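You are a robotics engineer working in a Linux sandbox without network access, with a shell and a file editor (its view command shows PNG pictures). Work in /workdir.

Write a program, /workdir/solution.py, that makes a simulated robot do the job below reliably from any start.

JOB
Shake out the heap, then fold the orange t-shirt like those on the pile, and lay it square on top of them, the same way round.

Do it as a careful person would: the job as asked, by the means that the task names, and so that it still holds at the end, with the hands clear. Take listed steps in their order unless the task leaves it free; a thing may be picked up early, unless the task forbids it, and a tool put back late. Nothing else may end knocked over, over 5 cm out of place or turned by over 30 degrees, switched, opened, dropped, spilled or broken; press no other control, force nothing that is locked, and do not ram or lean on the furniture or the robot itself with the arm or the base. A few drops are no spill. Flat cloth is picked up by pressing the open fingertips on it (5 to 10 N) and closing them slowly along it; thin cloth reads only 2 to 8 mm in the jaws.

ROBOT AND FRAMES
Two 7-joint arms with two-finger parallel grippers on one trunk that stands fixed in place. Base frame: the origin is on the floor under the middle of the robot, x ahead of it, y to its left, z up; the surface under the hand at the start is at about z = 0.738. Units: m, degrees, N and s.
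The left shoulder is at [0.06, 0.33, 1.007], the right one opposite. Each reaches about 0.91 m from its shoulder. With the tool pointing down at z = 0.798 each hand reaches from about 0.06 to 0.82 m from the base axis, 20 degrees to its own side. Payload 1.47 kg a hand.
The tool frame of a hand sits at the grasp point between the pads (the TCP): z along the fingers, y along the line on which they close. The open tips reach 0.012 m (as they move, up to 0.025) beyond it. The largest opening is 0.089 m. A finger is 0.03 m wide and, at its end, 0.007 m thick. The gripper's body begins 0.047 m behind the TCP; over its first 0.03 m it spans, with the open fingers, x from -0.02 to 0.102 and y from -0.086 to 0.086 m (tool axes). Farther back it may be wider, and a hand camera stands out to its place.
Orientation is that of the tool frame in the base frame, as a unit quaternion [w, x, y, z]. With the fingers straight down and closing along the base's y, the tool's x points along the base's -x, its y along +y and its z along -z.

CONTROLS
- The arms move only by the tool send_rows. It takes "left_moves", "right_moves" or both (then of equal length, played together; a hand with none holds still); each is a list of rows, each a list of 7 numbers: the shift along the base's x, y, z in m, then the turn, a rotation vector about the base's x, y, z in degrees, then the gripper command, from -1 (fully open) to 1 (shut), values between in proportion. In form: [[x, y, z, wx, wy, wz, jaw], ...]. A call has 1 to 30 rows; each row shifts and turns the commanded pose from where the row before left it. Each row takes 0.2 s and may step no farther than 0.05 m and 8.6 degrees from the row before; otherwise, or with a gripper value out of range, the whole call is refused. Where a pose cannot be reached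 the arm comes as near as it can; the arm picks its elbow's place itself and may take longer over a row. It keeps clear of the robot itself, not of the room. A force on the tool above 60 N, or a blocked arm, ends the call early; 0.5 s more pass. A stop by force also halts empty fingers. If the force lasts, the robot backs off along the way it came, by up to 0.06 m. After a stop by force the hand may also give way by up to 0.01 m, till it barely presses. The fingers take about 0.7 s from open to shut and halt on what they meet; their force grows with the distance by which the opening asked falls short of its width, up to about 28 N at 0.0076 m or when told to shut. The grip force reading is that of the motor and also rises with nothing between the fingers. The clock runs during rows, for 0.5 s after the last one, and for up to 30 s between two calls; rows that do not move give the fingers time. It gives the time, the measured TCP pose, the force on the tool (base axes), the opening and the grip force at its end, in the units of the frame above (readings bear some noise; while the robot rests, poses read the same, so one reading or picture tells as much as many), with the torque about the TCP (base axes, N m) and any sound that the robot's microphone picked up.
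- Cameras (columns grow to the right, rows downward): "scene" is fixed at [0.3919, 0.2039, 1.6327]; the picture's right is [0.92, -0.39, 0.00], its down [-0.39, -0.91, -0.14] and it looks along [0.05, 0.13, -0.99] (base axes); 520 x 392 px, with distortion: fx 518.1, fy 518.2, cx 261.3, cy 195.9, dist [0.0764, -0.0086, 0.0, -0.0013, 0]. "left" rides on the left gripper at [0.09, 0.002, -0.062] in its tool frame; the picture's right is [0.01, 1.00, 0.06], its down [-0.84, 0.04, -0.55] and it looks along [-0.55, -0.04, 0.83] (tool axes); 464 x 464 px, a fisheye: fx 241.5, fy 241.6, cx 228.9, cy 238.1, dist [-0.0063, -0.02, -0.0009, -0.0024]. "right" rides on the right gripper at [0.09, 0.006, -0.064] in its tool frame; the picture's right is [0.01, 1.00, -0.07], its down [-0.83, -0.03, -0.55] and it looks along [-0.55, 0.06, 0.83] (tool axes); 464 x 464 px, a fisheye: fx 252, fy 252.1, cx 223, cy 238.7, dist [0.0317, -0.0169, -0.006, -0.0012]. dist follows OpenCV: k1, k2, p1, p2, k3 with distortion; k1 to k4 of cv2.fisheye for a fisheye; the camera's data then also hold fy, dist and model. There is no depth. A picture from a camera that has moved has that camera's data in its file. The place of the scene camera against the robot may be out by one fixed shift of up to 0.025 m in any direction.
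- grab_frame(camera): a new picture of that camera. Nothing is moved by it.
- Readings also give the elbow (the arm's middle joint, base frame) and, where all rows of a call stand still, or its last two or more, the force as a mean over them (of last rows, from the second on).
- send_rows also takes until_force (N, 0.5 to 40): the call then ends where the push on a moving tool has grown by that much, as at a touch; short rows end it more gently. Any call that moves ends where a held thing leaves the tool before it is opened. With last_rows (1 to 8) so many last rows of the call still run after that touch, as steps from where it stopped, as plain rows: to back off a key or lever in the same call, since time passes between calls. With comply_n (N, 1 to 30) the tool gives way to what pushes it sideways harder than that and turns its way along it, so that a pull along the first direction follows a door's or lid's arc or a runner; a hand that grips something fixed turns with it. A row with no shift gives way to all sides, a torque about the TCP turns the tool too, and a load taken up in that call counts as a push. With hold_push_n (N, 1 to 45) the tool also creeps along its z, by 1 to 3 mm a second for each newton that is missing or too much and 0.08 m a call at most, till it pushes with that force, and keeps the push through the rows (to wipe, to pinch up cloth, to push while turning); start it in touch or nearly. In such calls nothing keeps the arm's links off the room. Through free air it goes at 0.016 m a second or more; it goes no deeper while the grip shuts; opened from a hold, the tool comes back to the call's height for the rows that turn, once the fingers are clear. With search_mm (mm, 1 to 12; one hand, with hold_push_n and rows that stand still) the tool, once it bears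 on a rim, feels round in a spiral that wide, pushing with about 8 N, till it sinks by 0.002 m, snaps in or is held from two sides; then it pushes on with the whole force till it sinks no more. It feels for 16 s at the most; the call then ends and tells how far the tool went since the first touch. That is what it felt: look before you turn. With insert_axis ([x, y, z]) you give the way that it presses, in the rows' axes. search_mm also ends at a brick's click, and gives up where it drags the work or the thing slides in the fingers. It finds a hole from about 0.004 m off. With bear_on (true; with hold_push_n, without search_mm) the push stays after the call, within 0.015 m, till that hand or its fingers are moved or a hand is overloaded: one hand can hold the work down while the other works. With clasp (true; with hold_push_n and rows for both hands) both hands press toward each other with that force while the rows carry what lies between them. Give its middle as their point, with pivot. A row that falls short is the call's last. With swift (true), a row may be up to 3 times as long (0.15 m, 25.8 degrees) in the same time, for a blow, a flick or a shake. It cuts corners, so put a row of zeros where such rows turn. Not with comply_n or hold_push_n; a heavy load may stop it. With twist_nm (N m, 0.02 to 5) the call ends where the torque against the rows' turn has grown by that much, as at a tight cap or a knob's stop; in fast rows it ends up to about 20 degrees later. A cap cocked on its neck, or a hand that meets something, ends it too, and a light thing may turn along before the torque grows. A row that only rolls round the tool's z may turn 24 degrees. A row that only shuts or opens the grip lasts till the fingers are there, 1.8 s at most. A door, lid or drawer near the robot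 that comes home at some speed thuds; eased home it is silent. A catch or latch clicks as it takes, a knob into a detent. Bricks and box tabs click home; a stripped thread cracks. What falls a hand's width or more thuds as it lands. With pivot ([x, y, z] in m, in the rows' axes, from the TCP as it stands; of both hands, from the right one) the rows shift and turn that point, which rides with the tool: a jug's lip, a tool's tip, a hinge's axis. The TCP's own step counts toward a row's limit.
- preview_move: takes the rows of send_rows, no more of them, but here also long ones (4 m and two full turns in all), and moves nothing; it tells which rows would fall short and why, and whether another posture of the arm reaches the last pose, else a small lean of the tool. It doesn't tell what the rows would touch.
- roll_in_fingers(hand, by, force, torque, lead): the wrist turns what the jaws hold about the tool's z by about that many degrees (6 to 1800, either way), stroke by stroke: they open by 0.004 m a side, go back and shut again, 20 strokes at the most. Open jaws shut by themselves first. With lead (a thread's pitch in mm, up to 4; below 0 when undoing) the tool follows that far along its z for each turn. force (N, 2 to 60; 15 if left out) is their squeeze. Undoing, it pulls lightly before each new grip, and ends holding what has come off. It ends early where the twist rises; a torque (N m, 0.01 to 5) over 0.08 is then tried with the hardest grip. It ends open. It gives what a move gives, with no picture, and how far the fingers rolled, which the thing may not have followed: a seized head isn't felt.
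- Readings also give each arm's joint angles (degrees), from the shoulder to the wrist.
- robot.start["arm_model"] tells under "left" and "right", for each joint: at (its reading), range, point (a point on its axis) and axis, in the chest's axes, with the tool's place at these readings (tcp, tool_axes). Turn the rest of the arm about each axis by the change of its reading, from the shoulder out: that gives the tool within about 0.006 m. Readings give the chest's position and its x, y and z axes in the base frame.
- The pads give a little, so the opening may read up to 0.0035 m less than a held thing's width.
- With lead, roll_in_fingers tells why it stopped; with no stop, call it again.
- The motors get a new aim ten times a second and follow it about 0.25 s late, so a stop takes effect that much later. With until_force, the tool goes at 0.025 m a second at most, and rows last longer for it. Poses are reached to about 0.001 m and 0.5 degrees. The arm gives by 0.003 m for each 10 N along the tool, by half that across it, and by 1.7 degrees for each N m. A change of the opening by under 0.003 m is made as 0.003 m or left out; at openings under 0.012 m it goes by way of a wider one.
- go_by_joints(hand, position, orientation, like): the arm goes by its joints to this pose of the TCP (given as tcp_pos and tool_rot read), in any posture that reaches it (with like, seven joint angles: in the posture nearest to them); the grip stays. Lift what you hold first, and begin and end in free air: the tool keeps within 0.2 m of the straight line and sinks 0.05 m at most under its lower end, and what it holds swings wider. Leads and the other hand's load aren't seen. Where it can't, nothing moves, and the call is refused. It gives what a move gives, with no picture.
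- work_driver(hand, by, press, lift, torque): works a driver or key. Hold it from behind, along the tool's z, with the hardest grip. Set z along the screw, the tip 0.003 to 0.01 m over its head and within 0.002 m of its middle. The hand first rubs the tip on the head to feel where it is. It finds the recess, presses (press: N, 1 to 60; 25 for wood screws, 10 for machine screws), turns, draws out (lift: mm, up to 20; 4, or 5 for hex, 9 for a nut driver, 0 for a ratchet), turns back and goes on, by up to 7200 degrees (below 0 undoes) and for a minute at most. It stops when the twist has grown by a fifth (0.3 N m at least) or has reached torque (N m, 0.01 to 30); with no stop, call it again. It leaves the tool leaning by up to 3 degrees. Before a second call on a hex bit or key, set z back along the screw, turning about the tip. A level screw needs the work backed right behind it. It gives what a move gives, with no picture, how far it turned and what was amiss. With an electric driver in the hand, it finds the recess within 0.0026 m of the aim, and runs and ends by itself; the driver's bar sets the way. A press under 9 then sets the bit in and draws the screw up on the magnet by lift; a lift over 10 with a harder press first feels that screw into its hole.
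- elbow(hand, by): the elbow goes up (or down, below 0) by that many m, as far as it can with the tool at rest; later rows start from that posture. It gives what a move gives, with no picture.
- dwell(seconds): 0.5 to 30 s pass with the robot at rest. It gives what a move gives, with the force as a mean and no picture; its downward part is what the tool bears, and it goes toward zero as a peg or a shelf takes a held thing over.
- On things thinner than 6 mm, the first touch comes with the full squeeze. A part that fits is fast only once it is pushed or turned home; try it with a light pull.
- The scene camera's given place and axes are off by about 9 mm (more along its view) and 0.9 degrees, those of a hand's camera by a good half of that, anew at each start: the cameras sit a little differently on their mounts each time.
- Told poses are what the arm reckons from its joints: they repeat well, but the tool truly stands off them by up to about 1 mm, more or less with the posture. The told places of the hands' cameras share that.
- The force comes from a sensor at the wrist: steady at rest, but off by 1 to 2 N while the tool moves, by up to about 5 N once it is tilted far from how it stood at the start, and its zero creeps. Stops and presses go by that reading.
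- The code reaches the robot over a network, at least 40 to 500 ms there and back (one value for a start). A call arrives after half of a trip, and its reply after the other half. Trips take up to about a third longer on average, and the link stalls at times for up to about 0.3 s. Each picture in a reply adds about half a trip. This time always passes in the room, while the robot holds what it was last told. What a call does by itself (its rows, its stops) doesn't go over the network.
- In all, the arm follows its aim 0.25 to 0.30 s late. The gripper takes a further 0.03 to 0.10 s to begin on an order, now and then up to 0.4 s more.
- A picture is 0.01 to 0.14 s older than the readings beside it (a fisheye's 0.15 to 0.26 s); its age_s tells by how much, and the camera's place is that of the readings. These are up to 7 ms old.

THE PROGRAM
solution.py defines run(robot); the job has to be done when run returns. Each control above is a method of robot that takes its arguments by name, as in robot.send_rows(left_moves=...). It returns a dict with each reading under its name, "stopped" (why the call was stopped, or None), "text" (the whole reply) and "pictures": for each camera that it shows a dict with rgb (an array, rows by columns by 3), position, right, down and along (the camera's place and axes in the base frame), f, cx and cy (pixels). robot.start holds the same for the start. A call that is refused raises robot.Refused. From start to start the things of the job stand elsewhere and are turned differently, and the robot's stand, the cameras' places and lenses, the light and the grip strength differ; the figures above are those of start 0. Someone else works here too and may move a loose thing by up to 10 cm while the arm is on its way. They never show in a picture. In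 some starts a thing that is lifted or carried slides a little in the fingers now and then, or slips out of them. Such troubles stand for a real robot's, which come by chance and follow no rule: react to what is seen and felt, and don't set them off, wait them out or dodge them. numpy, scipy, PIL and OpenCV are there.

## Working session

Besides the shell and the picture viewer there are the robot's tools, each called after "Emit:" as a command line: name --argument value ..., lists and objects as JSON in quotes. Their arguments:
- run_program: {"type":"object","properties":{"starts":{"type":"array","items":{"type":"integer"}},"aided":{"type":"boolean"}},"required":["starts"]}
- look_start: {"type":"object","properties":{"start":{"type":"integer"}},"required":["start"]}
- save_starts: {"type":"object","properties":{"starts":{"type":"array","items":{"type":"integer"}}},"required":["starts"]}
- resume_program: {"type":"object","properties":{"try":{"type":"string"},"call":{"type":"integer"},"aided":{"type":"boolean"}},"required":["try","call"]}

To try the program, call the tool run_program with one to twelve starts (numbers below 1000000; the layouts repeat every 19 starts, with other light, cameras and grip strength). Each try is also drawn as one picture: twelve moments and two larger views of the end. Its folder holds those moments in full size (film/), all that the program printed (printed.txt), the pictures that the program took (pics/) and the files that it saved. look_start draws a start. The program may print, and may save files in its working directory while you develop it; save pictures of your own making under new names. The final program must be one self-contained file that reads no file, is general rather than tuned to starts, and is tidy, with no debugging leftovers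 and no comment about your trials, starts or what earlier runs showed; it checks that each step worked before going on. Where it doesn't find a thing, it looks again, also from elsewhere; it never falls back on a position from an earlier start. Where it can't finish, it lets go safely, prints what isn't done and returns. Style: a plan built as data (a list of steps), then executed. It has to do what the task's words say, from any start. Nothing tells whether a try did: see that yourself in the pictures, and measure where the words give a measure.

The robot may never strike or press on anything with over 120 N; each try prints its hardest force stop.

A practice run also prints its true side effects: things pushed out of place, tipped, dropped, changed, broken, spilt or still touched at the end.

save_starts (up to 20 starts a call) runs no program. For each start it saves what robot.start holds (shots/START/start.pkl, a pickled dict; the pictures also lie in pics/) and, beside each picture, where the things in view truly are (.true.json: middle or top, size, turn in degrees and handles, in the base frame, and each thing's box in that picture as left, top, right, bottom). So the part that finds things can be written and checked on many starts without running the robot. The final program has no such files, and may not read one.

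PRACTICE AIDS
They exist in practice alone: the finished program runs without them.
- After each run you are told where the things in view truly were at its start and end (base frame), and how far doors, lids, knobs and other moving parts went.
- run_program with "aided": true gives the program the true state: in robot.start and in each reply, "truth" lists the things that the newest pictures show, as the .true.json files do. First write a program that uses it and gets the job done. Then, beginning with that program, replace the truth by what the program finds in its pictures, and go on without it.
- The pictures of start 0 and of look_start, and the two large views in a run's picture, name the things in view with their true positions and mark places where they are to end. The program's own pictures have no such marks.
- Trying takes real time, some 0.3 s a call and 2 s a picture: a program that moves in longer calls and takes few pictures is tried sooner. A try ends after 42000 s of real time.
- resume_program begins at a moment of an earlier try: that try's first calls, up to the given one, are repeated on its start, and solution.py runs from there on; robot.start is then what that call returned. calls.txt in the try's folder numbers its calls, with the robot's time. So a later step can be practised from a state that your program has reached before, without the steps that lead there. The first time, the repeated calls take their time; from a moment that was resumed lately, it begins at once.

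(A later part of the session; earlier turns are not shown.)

View /tmp/m.png

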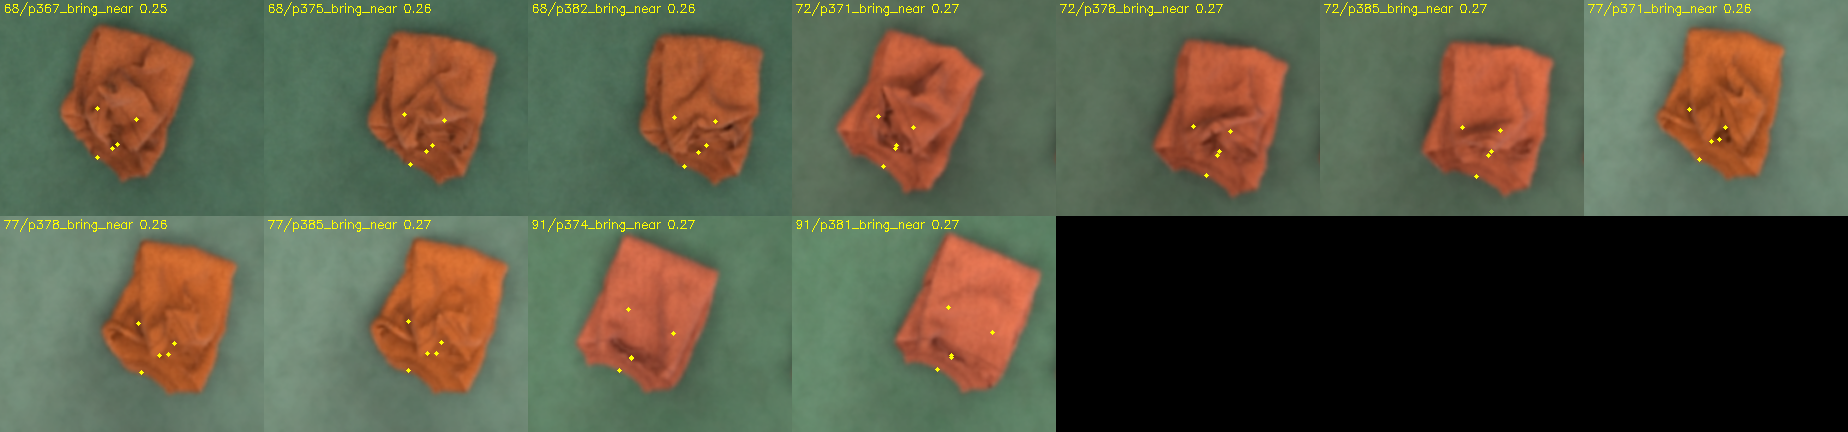

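```bash
cd /workdir && wc -l dev/parts/*.py && cat dev/parts/d_job.py
```

```text
  190 dev/parts/a_geom.py
  312 dev/parts/b_see.py
  114 dev/parts/c_survey.py
  504 dev/parts/d_job.py
   56 dev/parts/e_plan.py
 1176 total
# ---------------------------------------------------------------- handling the cloth

RIGHT_REACH, HIGH_REACH = 0.825, 0.86    # with the fingers leaning: on the table, and at the shoulder's height
ASIDE = {"left": (0, 0), "right": (0, -0.05)}   # above a grip, to keep the arms apart
HANG = 0.53                             # the shirt's length when it hangs by a corner
SEAM = np.array([0.14, -0.062])         # where a shoulder is held
ARMHOLE, CUFF, SLEEVE_TIP, HEM_CORNER = np.array([(0.145, -0.1), (0.215, -0.135), (0.24, -0.09), (0.152, -0.402)])
LENGTHWISE = toward(80)                 # the way that the shirt is drawn out on the table
CREASE = 0.083                          # from the shirt's middle to where a side is folded in
V = dict(inward=25, early=0, end=0, back=0, rearly=0, clear=0.04, drag=0, rk=1, fix=0, slide=0)  #DEV
# What two hands lay down, from the right hand: its outline, their span, their last lean, and a place the right one needs next.
DOUBLED = dict(shape=np.array([(0.02, -0.03), (-0.54, -0.03), (-0.45, 0.31), (-0.07, 0.31)]),
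               span=0.52, slack=0.94, lean=dict(left=(0, 0), right=(-10, 0)), next=(-0.07, 0.12))
SPREAD = dict(shape=SEAM * [-1, 1] - np.vstack([(0, 0.02), CUT]),
              span=2 * SEAM[0], slack=0.975, lean=dict(left=(0, 25), right=(-10, 15)), next=(0, 0.01))


class Grip:
    """How a hand pinches cloth at a place: across a tip of it, or against its edge with the inner finger at rest."""

    def __init__(self, hand, place, z, inward, across=False, bite=0.04, facing=None, least_lean=0):
        outward = azimuth(hand, place)
        facing = outward if facing is None else facing
        wanted = facing + wrap(inward + (0 if across else 90) - facing, 180)
        leans = np.arange(least_lean, 46.0)
        for freedom, most in ((150, 15), (45, 30), (20, 40), (0, 45)):
            self.yaw = outward + np.clip(wrap(wanted - outward), *((0, min(freedom, 60)) if least_lean else (-freedom, freedom)))
            reached = wrist_distance(hand, at(place, z + TIP), leans[:, None] * toward(self.yaw)) < EASY_REACH + 0.004
            lean = leans[np.argmax(reached)] if reached.any() else 45
            if lean <= max(most, least_lean):
                break
        self.tilt, self.bite, self.inward = lean * toward(self.yaw), bite, inward
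        closing = toward(self.yaw + 90)
        self.place = np.asarray(place, float) - (0.01 * toward(inward) if across else 0)
        self.start = place - (0 if across else bite / 2 * (closing @ toward(inward)) * closing)


def in_right_reach(point):
    return norm(point - SHOULDER["right"][:2]) < RIGHT_REACH


def shortfalls(lie, mask, corner):
    """How far the cloth falls short of a corner of the cut, on the shirt's right and left."""
    points = lie.in_shirt(GRID[mask])
    return np.array([norm(points - corner * [side, 1]).min() for side in (1, -1)])


class Job(Bench):
    """The steps of the job."""

    def __init__(self, robot):
        super().__init__(robot)
        self.shirt, self.puzzles, self.brought_over = None, 0, False

    def over(self, point, height):
        """The TCP's place with the fingertips that high over a place on the table."""
        return at(point, self.table + TIP + height)

    def pinch(self, grips, thickness=0.004, depth=-0.008):
        """Press the open fingertips on the cloth, which lies between two heights over the table, and draw them together."""
        arms = self.arms
        for hand, grip in grips.items():
            arms.go({hand: [way(self.over(grip.start + ASIDE[hand], thickness + 0.13), yaw=grip.yaw, tilt=grip.tilt, gap=grip.bite)]}, swift=True)
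        arms.go({hand: [way(self.over(grip.start, thickness + 0.008))] for hand, grip in grips.items()})
        for hand in grips:
            arms.go({hand: [way(by=(0, 0, depth - thickness - 0.008), rows=4)]}, until_force=5)
        arms.go({hand: [way()] + [way(by=at(grip.place - grip.start, 0) / 5, gap=grip.bite * left / 5) for left in (4, 3, 2, 1, 0)]
                 for hand, grip in grips.items()}, hold_push_n=6)
        if any(arms.reading[hand + "_finger_force"] < 15 for hand in grips):
            arms.go({hand: [way()] for hand in grips})
        if not all(map(self.holds, grips)):
            raise Trouble("the fingers closed on nothing")

    def let_go(self):
        """Lay down whatever the hands still hold, open them and raise them."""
        if any(self.holds(hand) and self.arms.place(hand)[2] > self.table + 0.15 for hand in HANDS):
            spots = self.berth(DOUBLED).on_table([(-0.36, 0.08), (-0.08, 0.08)])
            ways = {hand: [way(by=(0, 0, 0.12)), way(self.over(spot + (0.05, 0), 0.42), yaw=azimuth(hand, spot), tilt=(0, 0)),
                           way(self.over(spot, 0.05))] for hand, spot in zip(HANDS, spots)}
            if not self.holds("right"):
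                ways["right"][1:] = PARK["right"], way()
            elif self.holds("left"):
                ways["right"] = [way(by=(0, 0, 0.12), gap=0.05), PARK["right"], way()]
            self.arms.go(ways)
        self.arms.go({hand: [way(by=(0, 0, 0.005), gap=0.05, rows=2), way(by=(0, 0, 0.1))] for hand in HANDS})
        self.park()

    def holds(self, hand):
        return self.arms.gap[hand] == 0 and self.arms.width(hand) > 0.0006

    def berth(self, layout):
        """Where the right hand ends, and which way the cloth trails, for it to lie on the table and off the pile."""
        off_pile, edge = distance_field(self.pile.zone(0)), resampled(layout["shape"], 0.02)

        trail_start = 0, edge[:, 1].max() + 0.05

        def cost(frame):
            points = frame.on_table(edge)
            grip, start = norm(frame.on_table([layout["next"], trail_start]) - SHOULDER["right"][:2])
            faults = [0.015 - sample(self.room, points).min(), 0.025 - sample(off_pile, points).min(),
                      grip + 0.02 - RIGHT_REACH, start - HIGH_REACH, 0.004 * (azimuth("right", frame.origin) - 68.5)]
            return np.maximum(faults, 0).sum() + 1e-4 * abs(frame.ahead) + 0.02 * abs(frame.origin[1] - 0.25)

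        return min((Frame((x, y), ahead) for x in np.arange(0.31, 0.42, 0.01) for y in np.arange(0.24, 0.46, 0.01)
                    for ahead in range(-25, 1, 5)), key=cost)

    def carry(self, ways, **options):
        stopped = self.arms.go(ways, **options)
        if any(self.arms.gap[hand] == 0 and not self.holds(hand) for hand in ways):
            raise Trouble("the cloth slipped from the fingers")
        if stopped and "until_force" not in options:
            raise Trouble("an arm was stopped on its way")

    def draw_out(self, place, inward, to_left=False, **heights):
        """Lift the shirt by a tip, shake it, and lay it out lengthwise with one end in the right hand's reach."""
        grip = Grip("left", place, self.table, inward, across=True)
        near = self.berth(DOUBLED).on_table((-0.05, 0.03 if to_left else 0.1))
        start, end = near + np.outer((-0.06, 0.46) if to_left else (0.57, 0), LENGTHWISE)
        self.pinch({"left": grip}, **heights)
        top = self.over(start, HANG)
        shake = [way(top - (0, 0, 0.09)), way(top + (0, 0, 0.02))] * 2
        self.carry({"left": [way(by=(0, 0, 0.28)), way(top, yaw=wrap(grip.yaw + 60 - inward) + 20, tilt=(0, 0)), *shake, way(rows=2),
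                             way(self.over(end + 0.1 * (start - end), 0.05), rows=9), way(self.over(end, 0.02), rows=2),
                             way(gap=0.05), way(by=(0, 0, 0.12))]}, swift=True)
        self.park()

    def shake_open(self, grips, layout):
        """Lift the shirt with both hands, draw it taut, shake it, and trail it flat onto the table."""
        arms, berth, hang = self.arms, self.berth(layout), layout["shape"][:, 1].max()
        between = grips["left"].place - grips["right"].place
        turn, span = wrap(berth.ahead + 90 - heading(between)), min(norm(between), layout["span"]) - 0.01
        travel = np.arange(0.2, hang + 0.08, 0.005)
        far = travel[norm(berth.on_table(np.c_[0 * travel, travel]) - SHOULDER["right"][:2]) < HIGH_REACH].max(initial=0.2)
        note('berth', berth.origin, berth.ahead, 'far', far, 'span', span, 'turn', turn)  #DEV

        def both(stations):
            """Ways through stations: (how far ahead, how high, how far the lay-down's lean has come)."""
            ways = {hand: [] for hand in grips}
            for hand, grip in grips.items():
                for ahead, height, share in stations:
                    twist, lean = 0, max(share, 0) * np.array(layout["lean"][hand], float)
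                    if layout is SPREAD:
                        late = 1 if ahead < 0.02 else 0.6 if ahead < 0.05 else 0
                        if hand == "left":
                            twist = -V["early"] * (1 - late) + V["end"] * late
                            lean += (0, -V["back"]) if share < 0 else (V["inward"] * (1 - share), 0)
                        else:
                            twist = V["rearly"] * (1 - late)
                    ways[hand].append(way(self.over(berth.on_table((-span * (hand == "left"), ahead)), height), yaw=grip.yaw + turn + twist,
                                          tilt=turned(grip.tilt, turn) + turned(lean, berth.ahead - 90)))
            return ways

        self.pinch(grips)
        self.carry({hand: [way(by=(0, -0.04, 0.25))] + ways for hand, ways in both([(0.1, hang + 0.04, -1)] * 2).items()}, swift=True)
        apart = at(toward(berth.ahead + 90), 0) * (1.18 * layout["span"] - span) / 2
        self.carry({"left": [way(by=apart, rows=10)], "right": [way(by=-apart, rows=10)]}, until_force=3.5)
        span = layout["slack"] * norm(arms.place("left") - arms.place("right"))
        note('span', span)  #DEV
        arms.go(both([(0.1, hang + up, -1) for up in (0.13, 0.03, 0.13, 0.05, V["clear"])]), swift=True)
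        if layout is DOUBLED:
            release = [way(by=(0, 0, 0.005), gap=0.05, rows=2), way(by=(0, 0, 0.09))]
        else:
            release = self.slide_off(berth.ahead + 180)
        if V["drag"]:
            trail = [(far, hang + V["clear"], 0), (far - 0.005, hang + 0.005, 0), (far - 0.08, hang - 0.025, 0.1)]
        else:
            trail = [(far, hang + V["clear"], 0), (far - 0.02, hang - 0.02, 0)]
        trail = both(trail + [(0.11, 0.105, 0.8), (0.04, 0.045, 1), (0, 0.018, 1)])
        self.carry({hand: ways + release for hand, ways in trail.items()})
        self.park()

    def two_grips(self, right, left, **how):
        """Grips of both hands at (place, inward) each, or None if the arms cannot take them together."""
        line, left_arm = heading(left[0] - right[0]), Frame(SHOULDER["left"][:2], azimuth("left", left[0]))
        lean = np.clip(300 * (0.21 - left_arm.own(right[0])[0]), 0, 40)
        grips = {"left": Grip("left", left[0], self.table, left[1], facing=line, **how),
                 "right": Grip("right", right[0], self.table, right[1], facing=azimuth("right", right[0]) + lean, least_lean=lean, **how)}
        wrist = right[0] - WRIST_BACK * finger_axis(grips["right"].tilt)[:2]
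        apart = norm(left[0] - right[0]) > 0.18 and left_arm.ahead > 12 and left_arm.own(wrist)[0] > 0.15
        note('two_grips', left_arm.own(right[0])[0], left_arm.own(wrist)[0], in_right_reach(right[0]), line)  #DEV
        return grips if apart and in_right_reach(right[0]) and 25 < line < 160 else None

    def free_edge(self, mask):
        """The part of the cloth's edge that lies on the table and clear of the pile."""
        edge = outline(mask)
        edge = edge[(sample(self.room, edge) > 0.005) & (sample(distance_field(self.pile.zone(0)), edge) > 0.025)]
        if not len(edge):
            raise Trouble("no edge of the shirt lies free")
        return edge

    def known_move(self, lie, mask, done, inset):
        """What brings a recognised lie nearer to flat on its front, where one certain sleeve points to the right."""
        edge, side = self.free_edge(mask), lie.face
        hem = np.abs(lie.beyond(np.array([(0.15, -0.4), (-0.15, -0.4)])))
        creased = 1 if hem[0] > hem[1] else -1
        if hem.min() < 0.1 and lie.offset < 0.09 and in_right_reach(lie.on_table(CUFF * [creased, 1])):
            side = creased      # doubled along a diagonal, it may hide its print
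        seams, repeats = SEAM * [(side, 1), (-side, 1)], 8 if area(mask) > 0.86 * CUT_AREA else 1
        if lie.beyond(seams).max() < -0.03 and done[-repeats:] != ["shoulders"] * repeats:
            grips = self.two_grips(*[(seam, lie.frame().ahead + 180) for seam in lie.on_table(seams)])
            if grips:
                return "shoulders", self.shake_open, (grips, SPREAD)
        ends = lie.on_table(np.array([(0.255, -0.102), (-0.17, -0.42), (0.21, -0.075)]) * [side, 1])
        cuff, corner, upper_arm = (corner_grip(mask, nearest(edge, end), inset) for end in ends)
        if norm(nearest(edge, ends[1]) - ends[1]) > 0.06 or lie.beyond(np.array([-0.15 * side, -0.4])) > 0.1:
            return "to right", self.draw_out, upper_arm
        grips = self.two_grips(cuff, corner, across=True)
        if grips and done[-2:] != ["corners"] * 2:
            return "corners", self.shake_open, (grips, DOUBLED)
        if V["rk"] and done[-1:] != ["to right"]:
            return "to right", self.draw_out, upper_arm
        return "to left", self.draw_out, (*corner, True)

    def blind_move(self, mask, done, inset):
        """What opens a lie that is not recognised: the end that hangs lowest is always a corner."""
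        edge = self.free_edge(mask)
        if not done or done[-1] == "lost":
            return "to right", self.draw_out, corner_grip(mask, farthest(edge, middle(mask)), inset)
        if done[-1] not in ("to left", "to right"):
            free = tips(edge, middle(mask) - (0.1, 0))
            choice = (0, 0, 1, 0, 2)[self.puzzles % 5] % len(free)
            self.puzzles += 1
            tip = corner_grip(mask, free[np.argsort(-free[:, 0])][choice], inset)
            return ("to right", self.draw_out, tip) if choice else ("to left", self.draw_out, (*tip, True))
        right = edge[np.argmin(edge @ LENGTHWISE)]
        left = farthest(edge, right)
        right = farthest(edge, left)
        note('length', norm(left - right))  #DEV
        grips = self.two_grips(corner_grip(mask, right, inset), corner_grip(mask, left, inset), across=True)
        if grips and norm(left - right) > 0.45:
            return "corners", self.shake_open, (grips, DOUBLED)
        tip = right if done[-1] == "to left" else left
        if done[-3:] == ["to right"] * 3 and len(done) % 2:
            tip = edge[np.argmax(np.abs((edge - middle(mask)) @ turned(left - right, 90)))]
        return "to right", self.draw_out, corner_grip(mask, tip, inset)

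    def next_move(self, view, mask, done):
        """What the shirt still needs to lie flat on its front with the collar toward the robot, or None."""
< truncated lines 246-263 >
...ke the shirt out until it lies flat on its front with the collar toward the robot."""
        done = []
        for _ in range(30):
            view, mask = self.look()
            self.robot.show('look')  #DEV
            needed = self.next_move(view, mask, done)
            if not needed:
                return
            name, move, details = needed
            note('ACT', dict(shoulders='C', corners='B', sleeve='S').get(name, name[3].upper()))  #DEV
            try:
                move(*details)
                done.append(name)
            except Trouble:
                note('TROUBLE', sys.exc_info()[1])  #DEV
                self.let_go()
                done.append("lost")
        raise Trouble("the shirt would not lie flat")

    def stroke(self, start, end, z, force=2, gap=0.014):
        """Press the fingertips, side by side, on cloth at about height z and draw it along."""
        grip = Grip("left", start, z, heading(end - start), across=gap > 0.02)
        self.arms.go({"left": [way(at(start, z + 0.15), yaw=grip.yaw, tilt=grip.tilt, gap=gap)]}, swift=True)
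        self.arms.go({"left": [way(at(start, z + TIP + 0.014))]})
        self.arms.go({"left": [way(by=(0, 0, -0.035), rows=7)]}, until_force=force)
        self.arms.go({"left": [way(by=at(end - start, 0), rows=4)]}, hold_push_n=force)
        self.arms.go({"left": [way(by=(0, 0, 0.09))]})

    def free_sleeve(self, lie, mask, side):
        """Lift a sleeve by its upper edge, so that a tip that is tucked under springs out, and lay it outward."""
        mirror = np.array([side, 1])
        points = lie.in_shirt(GRID[mask]) * mirror
        if V["fix"] == 2:
            rim = nearest(points, SLEEVE_TIP)
            start = rim + 0.016 * unit(rim - SLEEVE_TIP) - (0, 0.008)
            return self.stroke(*lie.on_table(np.array([start, SLEEVE_TIP - (0.008, 0.004)]) * mirror), self.table)
        top, length = CUT[4], (0.05, 0.065)[V["fix"]]
        droop = min(heading(points[(np.abs(norm(points - top) - length) < 0.005) & (points[:, 0] > top[0])] - top).max(initial=-90), -30)
        place, target = (top + length * toward(angle) + 0.022 * toward(angle - 90) for angle in (droop, -24))
        inward, proper, onward = heading(toward(np.array([droop - 90, -114, 25])) * mirror @ lie.matrix)
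        place, target = lie.on_table(np.array([place, target]) * mirror)
        note('free_sleeve', side, V["fix"], droop)  #DEV
        grip = Grip("left", place, self.table, inward, bite=0.032)
        self.pinch({"left": grip})
        out, yaw = toward(self.shirt.ahead - 90 * side), grip.yaw + wrap(proper - inward)
        self.carry({"left": [way(self.over(target - 0.01 * out, 0.06), yaw=yaw, tilt=grip.tilt + 20 * out), way(),
                             way(self.over(target, 0.012), tilt=grip.tilt, rows=3), way(gap=0.028, rows=2), way(by=(0, 0, 0.09))]})

    def side_of_shirt(self, side):
        """Look at the shirt: its points, with the given side counted to the right."""
        return self.shirt.own(GRID[self.look()[1]]) * [side, 1]

    def slide_off(self, onward):
        """Open the fingers and stroke the edge that they held flat."""
        step = at(toward(onward), 0)
        return [way(by=0.006 * step, gap=0.028, rows=2), way(by=0.035 * step + (0, 0, 0.004), rows=2), way(by=(0, 0, 0.09))]

    def turn_over(self, place, inward, target, onward, rest, bite=0.035, thickness=0.004, lean=0, arch=0.35):
        """Pinch an edge and carry it over in an arch, to end that high above the table and point onward."""
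        turn = wrap(onward - inward)
        grip = Grip("left", place, self.table, inward, bite=bite, facing=azimuth("left", place) - turn / 2)
        self.pinch({"left": grip}, thickness)
        ways = []
        for share, height in ((0.15, 0.5), (0.42, 1), (0.7, 0.75), (1, 0)):
            tilt = share * lean * toward(onward + 180)
            point = at(place + share * (target - place), self.table + rest + height * arch * norm(target - place))
            ways.append(way(point - TIP * finger_axis(tilt), yaw=grip.yaw + (0.3 + 0.7 * share) * turn, tilt=tilt, rows=2))
        self.carry({"left": ways})
        self.carry({"left": self.slide_off(onward)})

    def fold_corner(self, side):
        """Carry a corner of the hem to just beyond the middle."""
        points = self.side_of_shirt(side)
        corner = points[(points[:, 0] > 0.11) & (points[:, 1] < -0.3)]
        if corner[:, 0].max(initial=0) < 0.135:
            raise Trouble("the hem's corner does not lie open")
        along = corner[:, 1].min() + 0.05
        place = np.array([points[np.abs(points[:, 1] - along) < 0.006, 0].max() - 0.025, along])
        target = np.array([0.008, along + 0.004])
        note('fold_corner', side, place, target)  #DEV
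        self.turn_over(self.shirt.on_table(place * [side, 1]), self.shirt.ahead + 90 * side,
                       self.shirt.on_table(target * [side, 1]), self.shirt.ahead + 80 * side, 0.024, lean=30)
        points = self.side_of_shirt(side)
        note('CHECK corner', points[points[:, 1] < along, 0].max(initial=0))  #DEV
        if points[points[:, 1] < along, 0].max(initial=0) > 0.11:
            raise Trouble("the hem's corner did not stay folded in")

    def fold_sleeve(self, side):
        """Carry a sleeve across the back."""
        points, mirror = self.side_of_shirt(side), np.array([side, 1])
        sleeve = points[(points[:, 0] > 0.165) & (points[:, 1] > -0.28)]
        if len(sleeve) * CELL ** 2 < 0.001:
            raise Trouble("the sleeve does not lie open")
        end = sleeve[norm(sleeve) > np.percentile(norm(sleeve), 99) - 0.03].mean(0)
        axis, proper = unit(end - ARMHOLE), unit(CUFF - ARMHOLE)
        reach = ((sleeve - end) @ axis)[np.abs((sleeve - end) @ turned(axis, 90)) < 0.008].max(initial=0)
        place, via = end + (reach - 0.025) * axis, CUFF - 0.025 * proper
        target = np.array([2 * CREASE - via[0], via[1]])
        note('fold_sleeve', side, place, heading(axis), target)  #DEV
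        inward, onward = heading(np.array([-axis, proper * [-1, 1]]) * mirror) + self.shirt.ahead - 90
        self.turn_over(self.shirt.on_table(place * mirror), inward, self.shirt.on_table(target * mirror),
                       onward, 0.022 - 0.004 * side, bite=0.04)
        note('CHECK sleeve', self.side_of_shirt(side)[:, 0].max())  #DEV
        if self.side_of_shirt(side)[:, 0].max() > 0.125:
            raise Trouble("the side did not stay folded in")

    def fold_hem(self):
        """Carry the hem, with both its corners, over onto the shoulders."""
        points = self.side_of_shirt(1)
        self.robot.show('strip')  #DEV
        spine = points[np.abs(points[:, 0]) < 0.02, 1]
        if np.ptp(np.r_[spine, -0.2]) < 0.37:
            raise Trouble("the shirt does not lie at its full length")
        place = points[points[:, 1] < spine.min() + 0.05, 0].mean(), spine.min() + 0.05
        target = points[points[:, 1] > spine.max() - 0.12, 0].mean(), spine.max() - 0.064
        note('fold_hem', place, target)  #DEV
        self.turn_over(self.shirt.on_table(place), self.shirt.ahead, self.shirt.on_table(target), self.shirt.ahead, 0.035,
                       bite=0.062, thickness=0.012, lean=30, arch=0.35)
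        self.park()
        self.folded_packet()

    def folded_packet(self):
        """The folded shirt on the table, if it has about the pile's size."""
        mask = self.look()[1]
        packet = Box(mask, self.shirt.ahead, 3)
        note('CHECK packet', packet.origin, packet.ahead, packet.size, area(mask) / packet.size.prod())  #DEV
        if np.abs(packet.size - self.pile.size).max() > 0.023 or area(mask) < 0.92 * packet.size.prod():
            raise Trouble("the folded shirt is not of the pile's size and shape")
        return packet

    def bring_near(self):
        """Slide the folded shirt to the right until the right hand reaches its collar end with ease."""
        for _ in range(3):
            packet = self.folded_packet()
            short = norm(packet.on_table((-0.05, 0.05)) - SHOULDER["right"][:2]) + 0.02 - RIGHT_REACH
            note('bring_near', short, V['slide'])  #DEV
            if short < 0:
                return
            shift = np.array([0, -short - 0.02])
            if V["slide"]:
                self.stroke(packet.origin - (0, 0.03), packet.origin - (0, 0.03) + shift, self.table + 0.015, force=4, gap=OPEN)
            else:
                self.pinch({"left": Grip("left", packet.on_table((0.03 - packet.size[0] / 2, 0)), self.table, packet.ahead - 90, bite=0.045)}, 0.02)
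                self.carry({"left": [way(by=(0, 0, 0.008)), way(by=at(shift, 0), rows=4), *self.slide_off(-90)]})
        raise Trouble("the folded shirt lies out of the right hand's reach")

    def both_grips(self, frame, along, inward, half_span, bite):
        """Grips of both hands side by side at one end of the folded shirt, and their offsets across it."""
        away = wrap(frame.ahead - 180)
        sides = {"left": half_span, "right": -half_span}
        grips = {hand: Grip(hand, frame.on_table((side, along)), self.table, inward, bite=bite, facing=away + 90,
                            least_lean=32 * (hand == "right")) for hand, side in sides.items()}
        grips["left"].tilt = 12 * toward(away - 90)
        for grip in grips.values():
            grip.tilt = grip.tilt + 5 * toward(inward)
        return grips, sides

    def lay_on_pile(self):
        """Take the folded shirt by its collar end with both hands and turn it over onto the pile."""
        packet = self.folded_packet()
        self.robot.show('packet')  #DEV
        length, inset = packet.size[1], 0.053
        held, hang = length / 2 - inset, length - inset
        grips, sides = self.both_grips(packet, held, packet.ahead + 180, 0.05, inset + 0.018)
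        if not in_right_reach(grips["right"].place):
            raise Trouble("the folded shirt lies out of reach")
        self.pinch(grips, 0.02)
        self.robot.grab_frame(camera="left")  #DEV
        self.check_layers(0.0034)
        turn = wrap(self.pile.ahead - packet.ahead - 180)
        lift = [(packet, held - back * hang, self.table + up * hang, 0) for back, up in ((0.15, 0.5), (0.55, 0.95), (0.9, 1.4))]
        lay = [(self.pile, held - 0.009 - back * hang, self.pile_top + up * hang, turn)
               for back, up in ((1.05, 1.2), (1.05, 1.2), (1.0, 1.0), (0.6, 0.8), (0.2, 0.35), (-0.03, 0.11))]
        sides = {hand: side * 1.08 for hand, side in sides.items()}
        self.take_along(grips, sides, lift)
        self.check_layers(0.003)
        self.brought_over = True
        self.take_along(grips, sides, lay[:2])
        self.robot.grab_frame(camera="right"); self.robot.show('carried')  #DEV
        self.take_along(grips, sides, lay[2:])
        self.robot.grab_frame(camera="right"); self.robot.show('laid')  #DEV
        self.carry({hand: self.slide_off(self.pile.ahead) for hand in grips})
        self.park()

    def check_layers(self, least):
        if min(map(self.arms.width, HANDS)) < least:
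            raise Trouble("a hand does not hold all the layers")

    def take_along(self, grips, sides, stations):
        """Lead the fingertips through stations: (frame, place along it, height, turn since the pinch)."""
        ways = {hand: [] for hand in grips}
        for frame, along, z, turn in stations:
            for hand, grip in grips.items():
                tips, tilt = at(frame.on_table((-sides[hand] if frame is self.pile else sides[hand], along)), z), turned(grip.tilt, turn)
                tilt = tilt * (0.5 if frame is self.pile and hand == "right" else 1)
                axis = tool_pose(hand, np.r_[tips + (0, 0, TIP), grip.yaw + turn, tilt])[1].apply([0, 0, 1])
                ways[hand].append(way(tips - TIP * axis, yaw=grip.yaw + turn, tilt=tilt, rows=2))
        self.carry(ways)

    def view_stack(self):
        """The pile with the shirt on it, from above: the points of its edge and of the print on top, in the pile's frame."""
        shot = self.shoot_pile(0, 0, -0.09, 0.34)
        stack = max(patches(Map(shot, self.pile_top + 0.018).cloth, 0.01), key=lambda patch: area(patch & self.pile.zone(0)), default=None)
        if stack is None:
            raise Trouble("the pile does not show")
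        mark = Map(shot, self.pile_top + 0.035).white & self.pile.zone(0.02)
        own = self.pile.own(outline(stack)); self.robot.show('final')  #DEV
        note('CHECK final', own.max(0) - self.pile.size / 2, -own.min(0) - self.pile.size / 2, area(mark) * 1e4, mark.any() and self.pile.own(middle(mark)))  #DEV
        return self.pile.own(outline(stack)), self.pile.own(GRID[mark])

    def pat_down(self):
        """Press the shirt gently onto the pile."""
        for along in (0.005, -0.06):
            self.feel(self.pile.on_table((0, along)), self.pile_top + 0.025, self.pile_top - 0.03, 10, gap=0.065)

    def smooth_collar(self):
        """Stroke out the creases that the fingers left on the shoulders."""
        for side in (1, -1):
            self.stroke(*self.pile.on_table([(0.052 * side, 0.06), (0.058 * side, 0.072)]), self.pile_top + 0.016)

    def square_up(self):
        """Draw in whatever stands out over the pile's edges."""
        for _ in range(3):
            edge = self.view_stack()[0]
            sides = np.array([(1, 0), (0, 1), (-1, 0), (0, -1)])
            beyond = edge @ sides.T - np.abs(sides) @ self.pile.size / 2
            worst = np.argmax(beyond.max(0))
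            excess = beyond.max() - max(beyond[:, worst - 2].max(), 0.003)
            if excess < 0.007 or beyond.max() > 0.04:
                return
            bulge = edge[beyond[:, worst] > beyond.max() - 0.006].mean(0)
            start = np.where(sides[worst], 0.045 * sides[worst], np.clip(bulge, -0.04, 0.04))
            note('square_up', start, sides[worst], excess)  #DEV
            self.stroke(*self.pile.on_table([start, start - excess * sides[worst]]), self.pile_top + 0.018, gap=0.06)

    def check_stack(self):
        edge, mark = self.view_stack()
        self.shoot(at(self.pile.origin - 0.28 * toward(-100), self.pile_top + 0.06), -100, 60 * toward(-100))  #DEV
        self.park()
        if (np.abs(edge) - self.pile.size / 2).max() > 0.016:
            raise Trouble("the shirt stands out over the pile")
        if len(mark) * CELL ** 2 < 0.0045 or (np.abs(mark.mean(0) - (0, -0.035)) > (0.018, 0.025)).any():
            raise Trouble("the shirt's front does not lie in the middle on top")

    def clear_pile(self):
        """Take the shirt off the pile again, if it was brought there and no part of it lies free on the table."""
        if self.brought_over and not self.find_shirt():
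            self.draw_out(self.pile.origin, 80, thickness=self.pile_top - self.table + 0.06, depth=self.pile_top - self.table)
        self.brought_over = False
```

```bash
cd /workdir && cat dev/parts/e_plan.py dev/m_full.py dev/build.py dev/wrap.py
```

```text
# ---------------------------------------------------------------- the plan

# Each step checks its own result. One that has used up its tries sends the job back to the step named in "back".
Step = namedtuple("Step", "name action details tries back")
AFRESH = "have the shirt on the table"
PLAN = [
    Step("find the table", Job.find_table, (), 3, None),
    Step("find the pile", Job.find_pile, (), 3, None),
    Step(AFRESH, Job.clear_pile, (), 3, None),
    Step("shake the shirt out flat", Job.spread, (), 2, None),
    Step("fold in one corner of the hem", Job.fold_corner, (1,), 3, AFRESH),
    Step("fold in one side and its sleeve", Job.fold_sleeve, (1,), 3, AFRESH),
    Step("fold in the other corner of the hem", Job.fold_corner, (-1,), 3, AFRESH),
    Step("fold in the other side and its sleeve", Job.fold_sleeve, (-1,), 3, AFRESH),
    Step("fold the hem up to the shoulders", Job.fold_hem, (), 3, AFRESH),
    Step("bring it within reach of both hands", Job.bring_near, (), 1, AFRESH),
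    Step("look at the pile again", Job.measure_pile, (), 3, None),
    Step("lay the shirt on the pile", Job.lay_on_pile, (), 3, AFRESH),
    Step("pat it down", Job.pat_down, (), 2, AFRESH),
    Step("smooth its collar", Job.smooth_collar, (), 2, AFRESH),
    Step("square it up", Job.square_up, (), 2, AFRESH),
    Step("see that it lies neatly on the pile", Job.check_stack, (), 1, AFRESH),
]
ROUNDS = 8


def carry_out(job, step):
    """Try a step; gives what went wrong last, or None once it has worked."""
    for _ in range(step.tries):
        try:
            step.action(job, *step.details)
            return None
        except (Trouble, job.robot.Refused) as trouble:
            fault = str(trouble)
            note('TROUBLE', step.name, ':', fault)  #DEV
            job.let_go()
    return fault


def run(robot):
    job, index, rounds = Job(robot), 0, 1
    robot.job = job  #DEV
    while index < len(PLAN):
        step = PLAN[index]
        robot.limit = robot.limits[step.action != Job.spread]  #DEV
        fault = carry_out(job, step)
        if not fault:
            index += 1
        elif step.back and rounds < ROUNDS:
            index, rounds = [earlier.name for earlier in PLAN].index(step.back), rounds + 1
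        else:
            print(f"Not done, as {fault}: " + "; ".join(left.name for left in PLAN[index:]))
            return
    print("The shirt lies folded on the pile.")
import traceback,time
whole_job=run
def extras(j):
    note('EXTRA drag'); d=np.array([(1,0),(0,-1),(-1,0)][number()%3]); start=-0.045*d+(0,-0.03)*np.abs(d[::-1])
    j.stroke(*j.pile.on_table([start,start+0.012*d]),j.pile_top+0.018,gap=0.06); j.view_stack(); j.park()
def run(robot):
    robot=Logged(robot); robot.limits=(5700,7800); N=number(); rng=np.random.default_rng(N)
    def trial(j,lie,mask,done):
        pick=lambda *a: a[rng.integers(len(a))]
        V.update(inward=pick(0,35),early=pick(0,35),end=pick(0,25),back=pick(0,25),rearly=pick(0,25),clear=pick(0.03,0.055),drag=pick(0,1),fix=pick(0,0,1,1,2))
        note('VARIANT',{k:v for k,v in V.items() if k!='trial'})
        if time.time()-robot.t0>4200 or lie.face>0 or area(mask)<0.86*CUT_AREA: return None
        done[:]=done[-1:]; s=shortfalls(lie,mask,SLEEVE_TIP)
        if s.max()>0.021 and done!=['sleeve'] and area(mask)>0.92*CUT_AREA: return "sleeve", j.free_sleeve, (lie, mask, 1 if s[0] > s[1] else -1)
        return j.known_move(lie,mask,done,0.018)
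    V.update(trial=trial,slide=N%2)
    try:
        whole_job(robot)
        if robot.job.brought_over: extras(robot.job)
    except (Exception,TimeUp) as e:
        note(traceback.format_exc()); print('EXC',repr(e)[:100])
"""build.py dev MAIN.py | final"""
import sys,glob,re
s=''.join(open(f).read() for f in sorted(glob.glob('/workdir/dev/parts/*.py')))
if sys.argv[1]=='final':
    s=''.join(l for l in s.splitlines(True) if '#DEV' not in l).rstrip()+'\n'
    open('/workdir/solution.py','w').write(s)
else:
    head="\nimport sys; sys.path.insert(0,'/workdir/dev')\nfrom wrap import note, number, Logged, TimeUp\n"
    open('/workdir/dev/lib.py','w').write(s+"\nimport sys\ndef note(*a): pass\n")
    open('/workdir/solution.py','w').write(s+head+open(sys.argv[2]).read())
"""practice only: logs every call and keeps the pictures"""
import os,time,pickle,traceback,numpy as np
np.set_printoptions(precision=4,suppress=True,linewidth=250,legacy='1.25')
def note(*a):
    with open('log.txt','a') as f: print(*[round(x,4) if isinstance(x,float) else x for x in a],file=f)
def number():
    try: return int(os.getcwd().split('start')[-1].split('_')[0])
    except Exception: return 0
class TimeUp(BaseException): pass
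class Logged:
    def __init__(s,robot,limit=1e9):
        s.r=robot; s.start=robot.start; s.Refused=robot.Refused; s.n=0; s.last=robot.start; s.tag=''; s.t0=time.time(); s.limit=limit; s.truth=robot.start.get('truth'); s.job=None
    def shirt(s):
        for t in s.truth or []:
            if t['name']=='orange t-shirt': return t
    def show(s,tag=''):
        t=s.shirt()
        if t: note('   TRUTH',tag,'open',t.get('lies_open'),'own',t.get('own_corners'),'neck',t.get('neck'),'top',t['top_z'],'size',t.get('size'))
    def __getattr__(s,name):
        def call(**kw):
            if time.time()-s.t0>s.limit: raise TimeUp()
            t=time.time(); s.n+=1
            who='/'.join(f.name for f in traceback.extract_stack()[:-1] if 'solution' in f.filename and f.name not in('go','run','carry_out','<module>'))
            try: r=getattr(s.r,name)(**kw)
            except s.Refused as e: note(s.n,name,who,'REFUSED',e); raise
            if r.get('truth'): s.truth=r['truth']
            msg=f"[{s.n}] {who} real {time.time()-t:.0f}"
            if 'left_tcp_pos' in r:
                s.last=r; msg+=f" t={r['time_s']} {(r['stopped'] or '')[:90]}"
                for h in('left','right'):
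                    if h+'_moves' in kw or kw.get('hand')==h:
                        msg+=f" {h[0]}:{r[h+'_tcp_pos']} F{r[h+'_ft_force']} w{r[h+'_grip_width']} q{[round(a) for a in r[h+'_joint angles']]}"
                ex=[l for l in r['text'].split('\n') if l and not l.startswith(('left_','right_','time_s','chest','left joints','right joints','stopped in'))]
                if ex: msg+=' EXTRA'+str(ex)
            else:
                cam=kw['camera']; j=s.job
                state=dict(mount=j.mount,table=j.table,pile=j.pile and (j.pile.origin,j.pile.ahead,j.pile.size),pile_top=j.pile_top) if j else {}
                pickle.dump(dict(r['pictures'][cam],truth=r.get('truth'),cam=cam,state=state,read={k:v for k,v in s.last.items() if k not in('pictures','text','truth')}),open(f"p{s.n:03d}_{who.split('/')[0]}_{cam[0]}.pkl",'wb'))
            note(msg)
            return r
        return call
```

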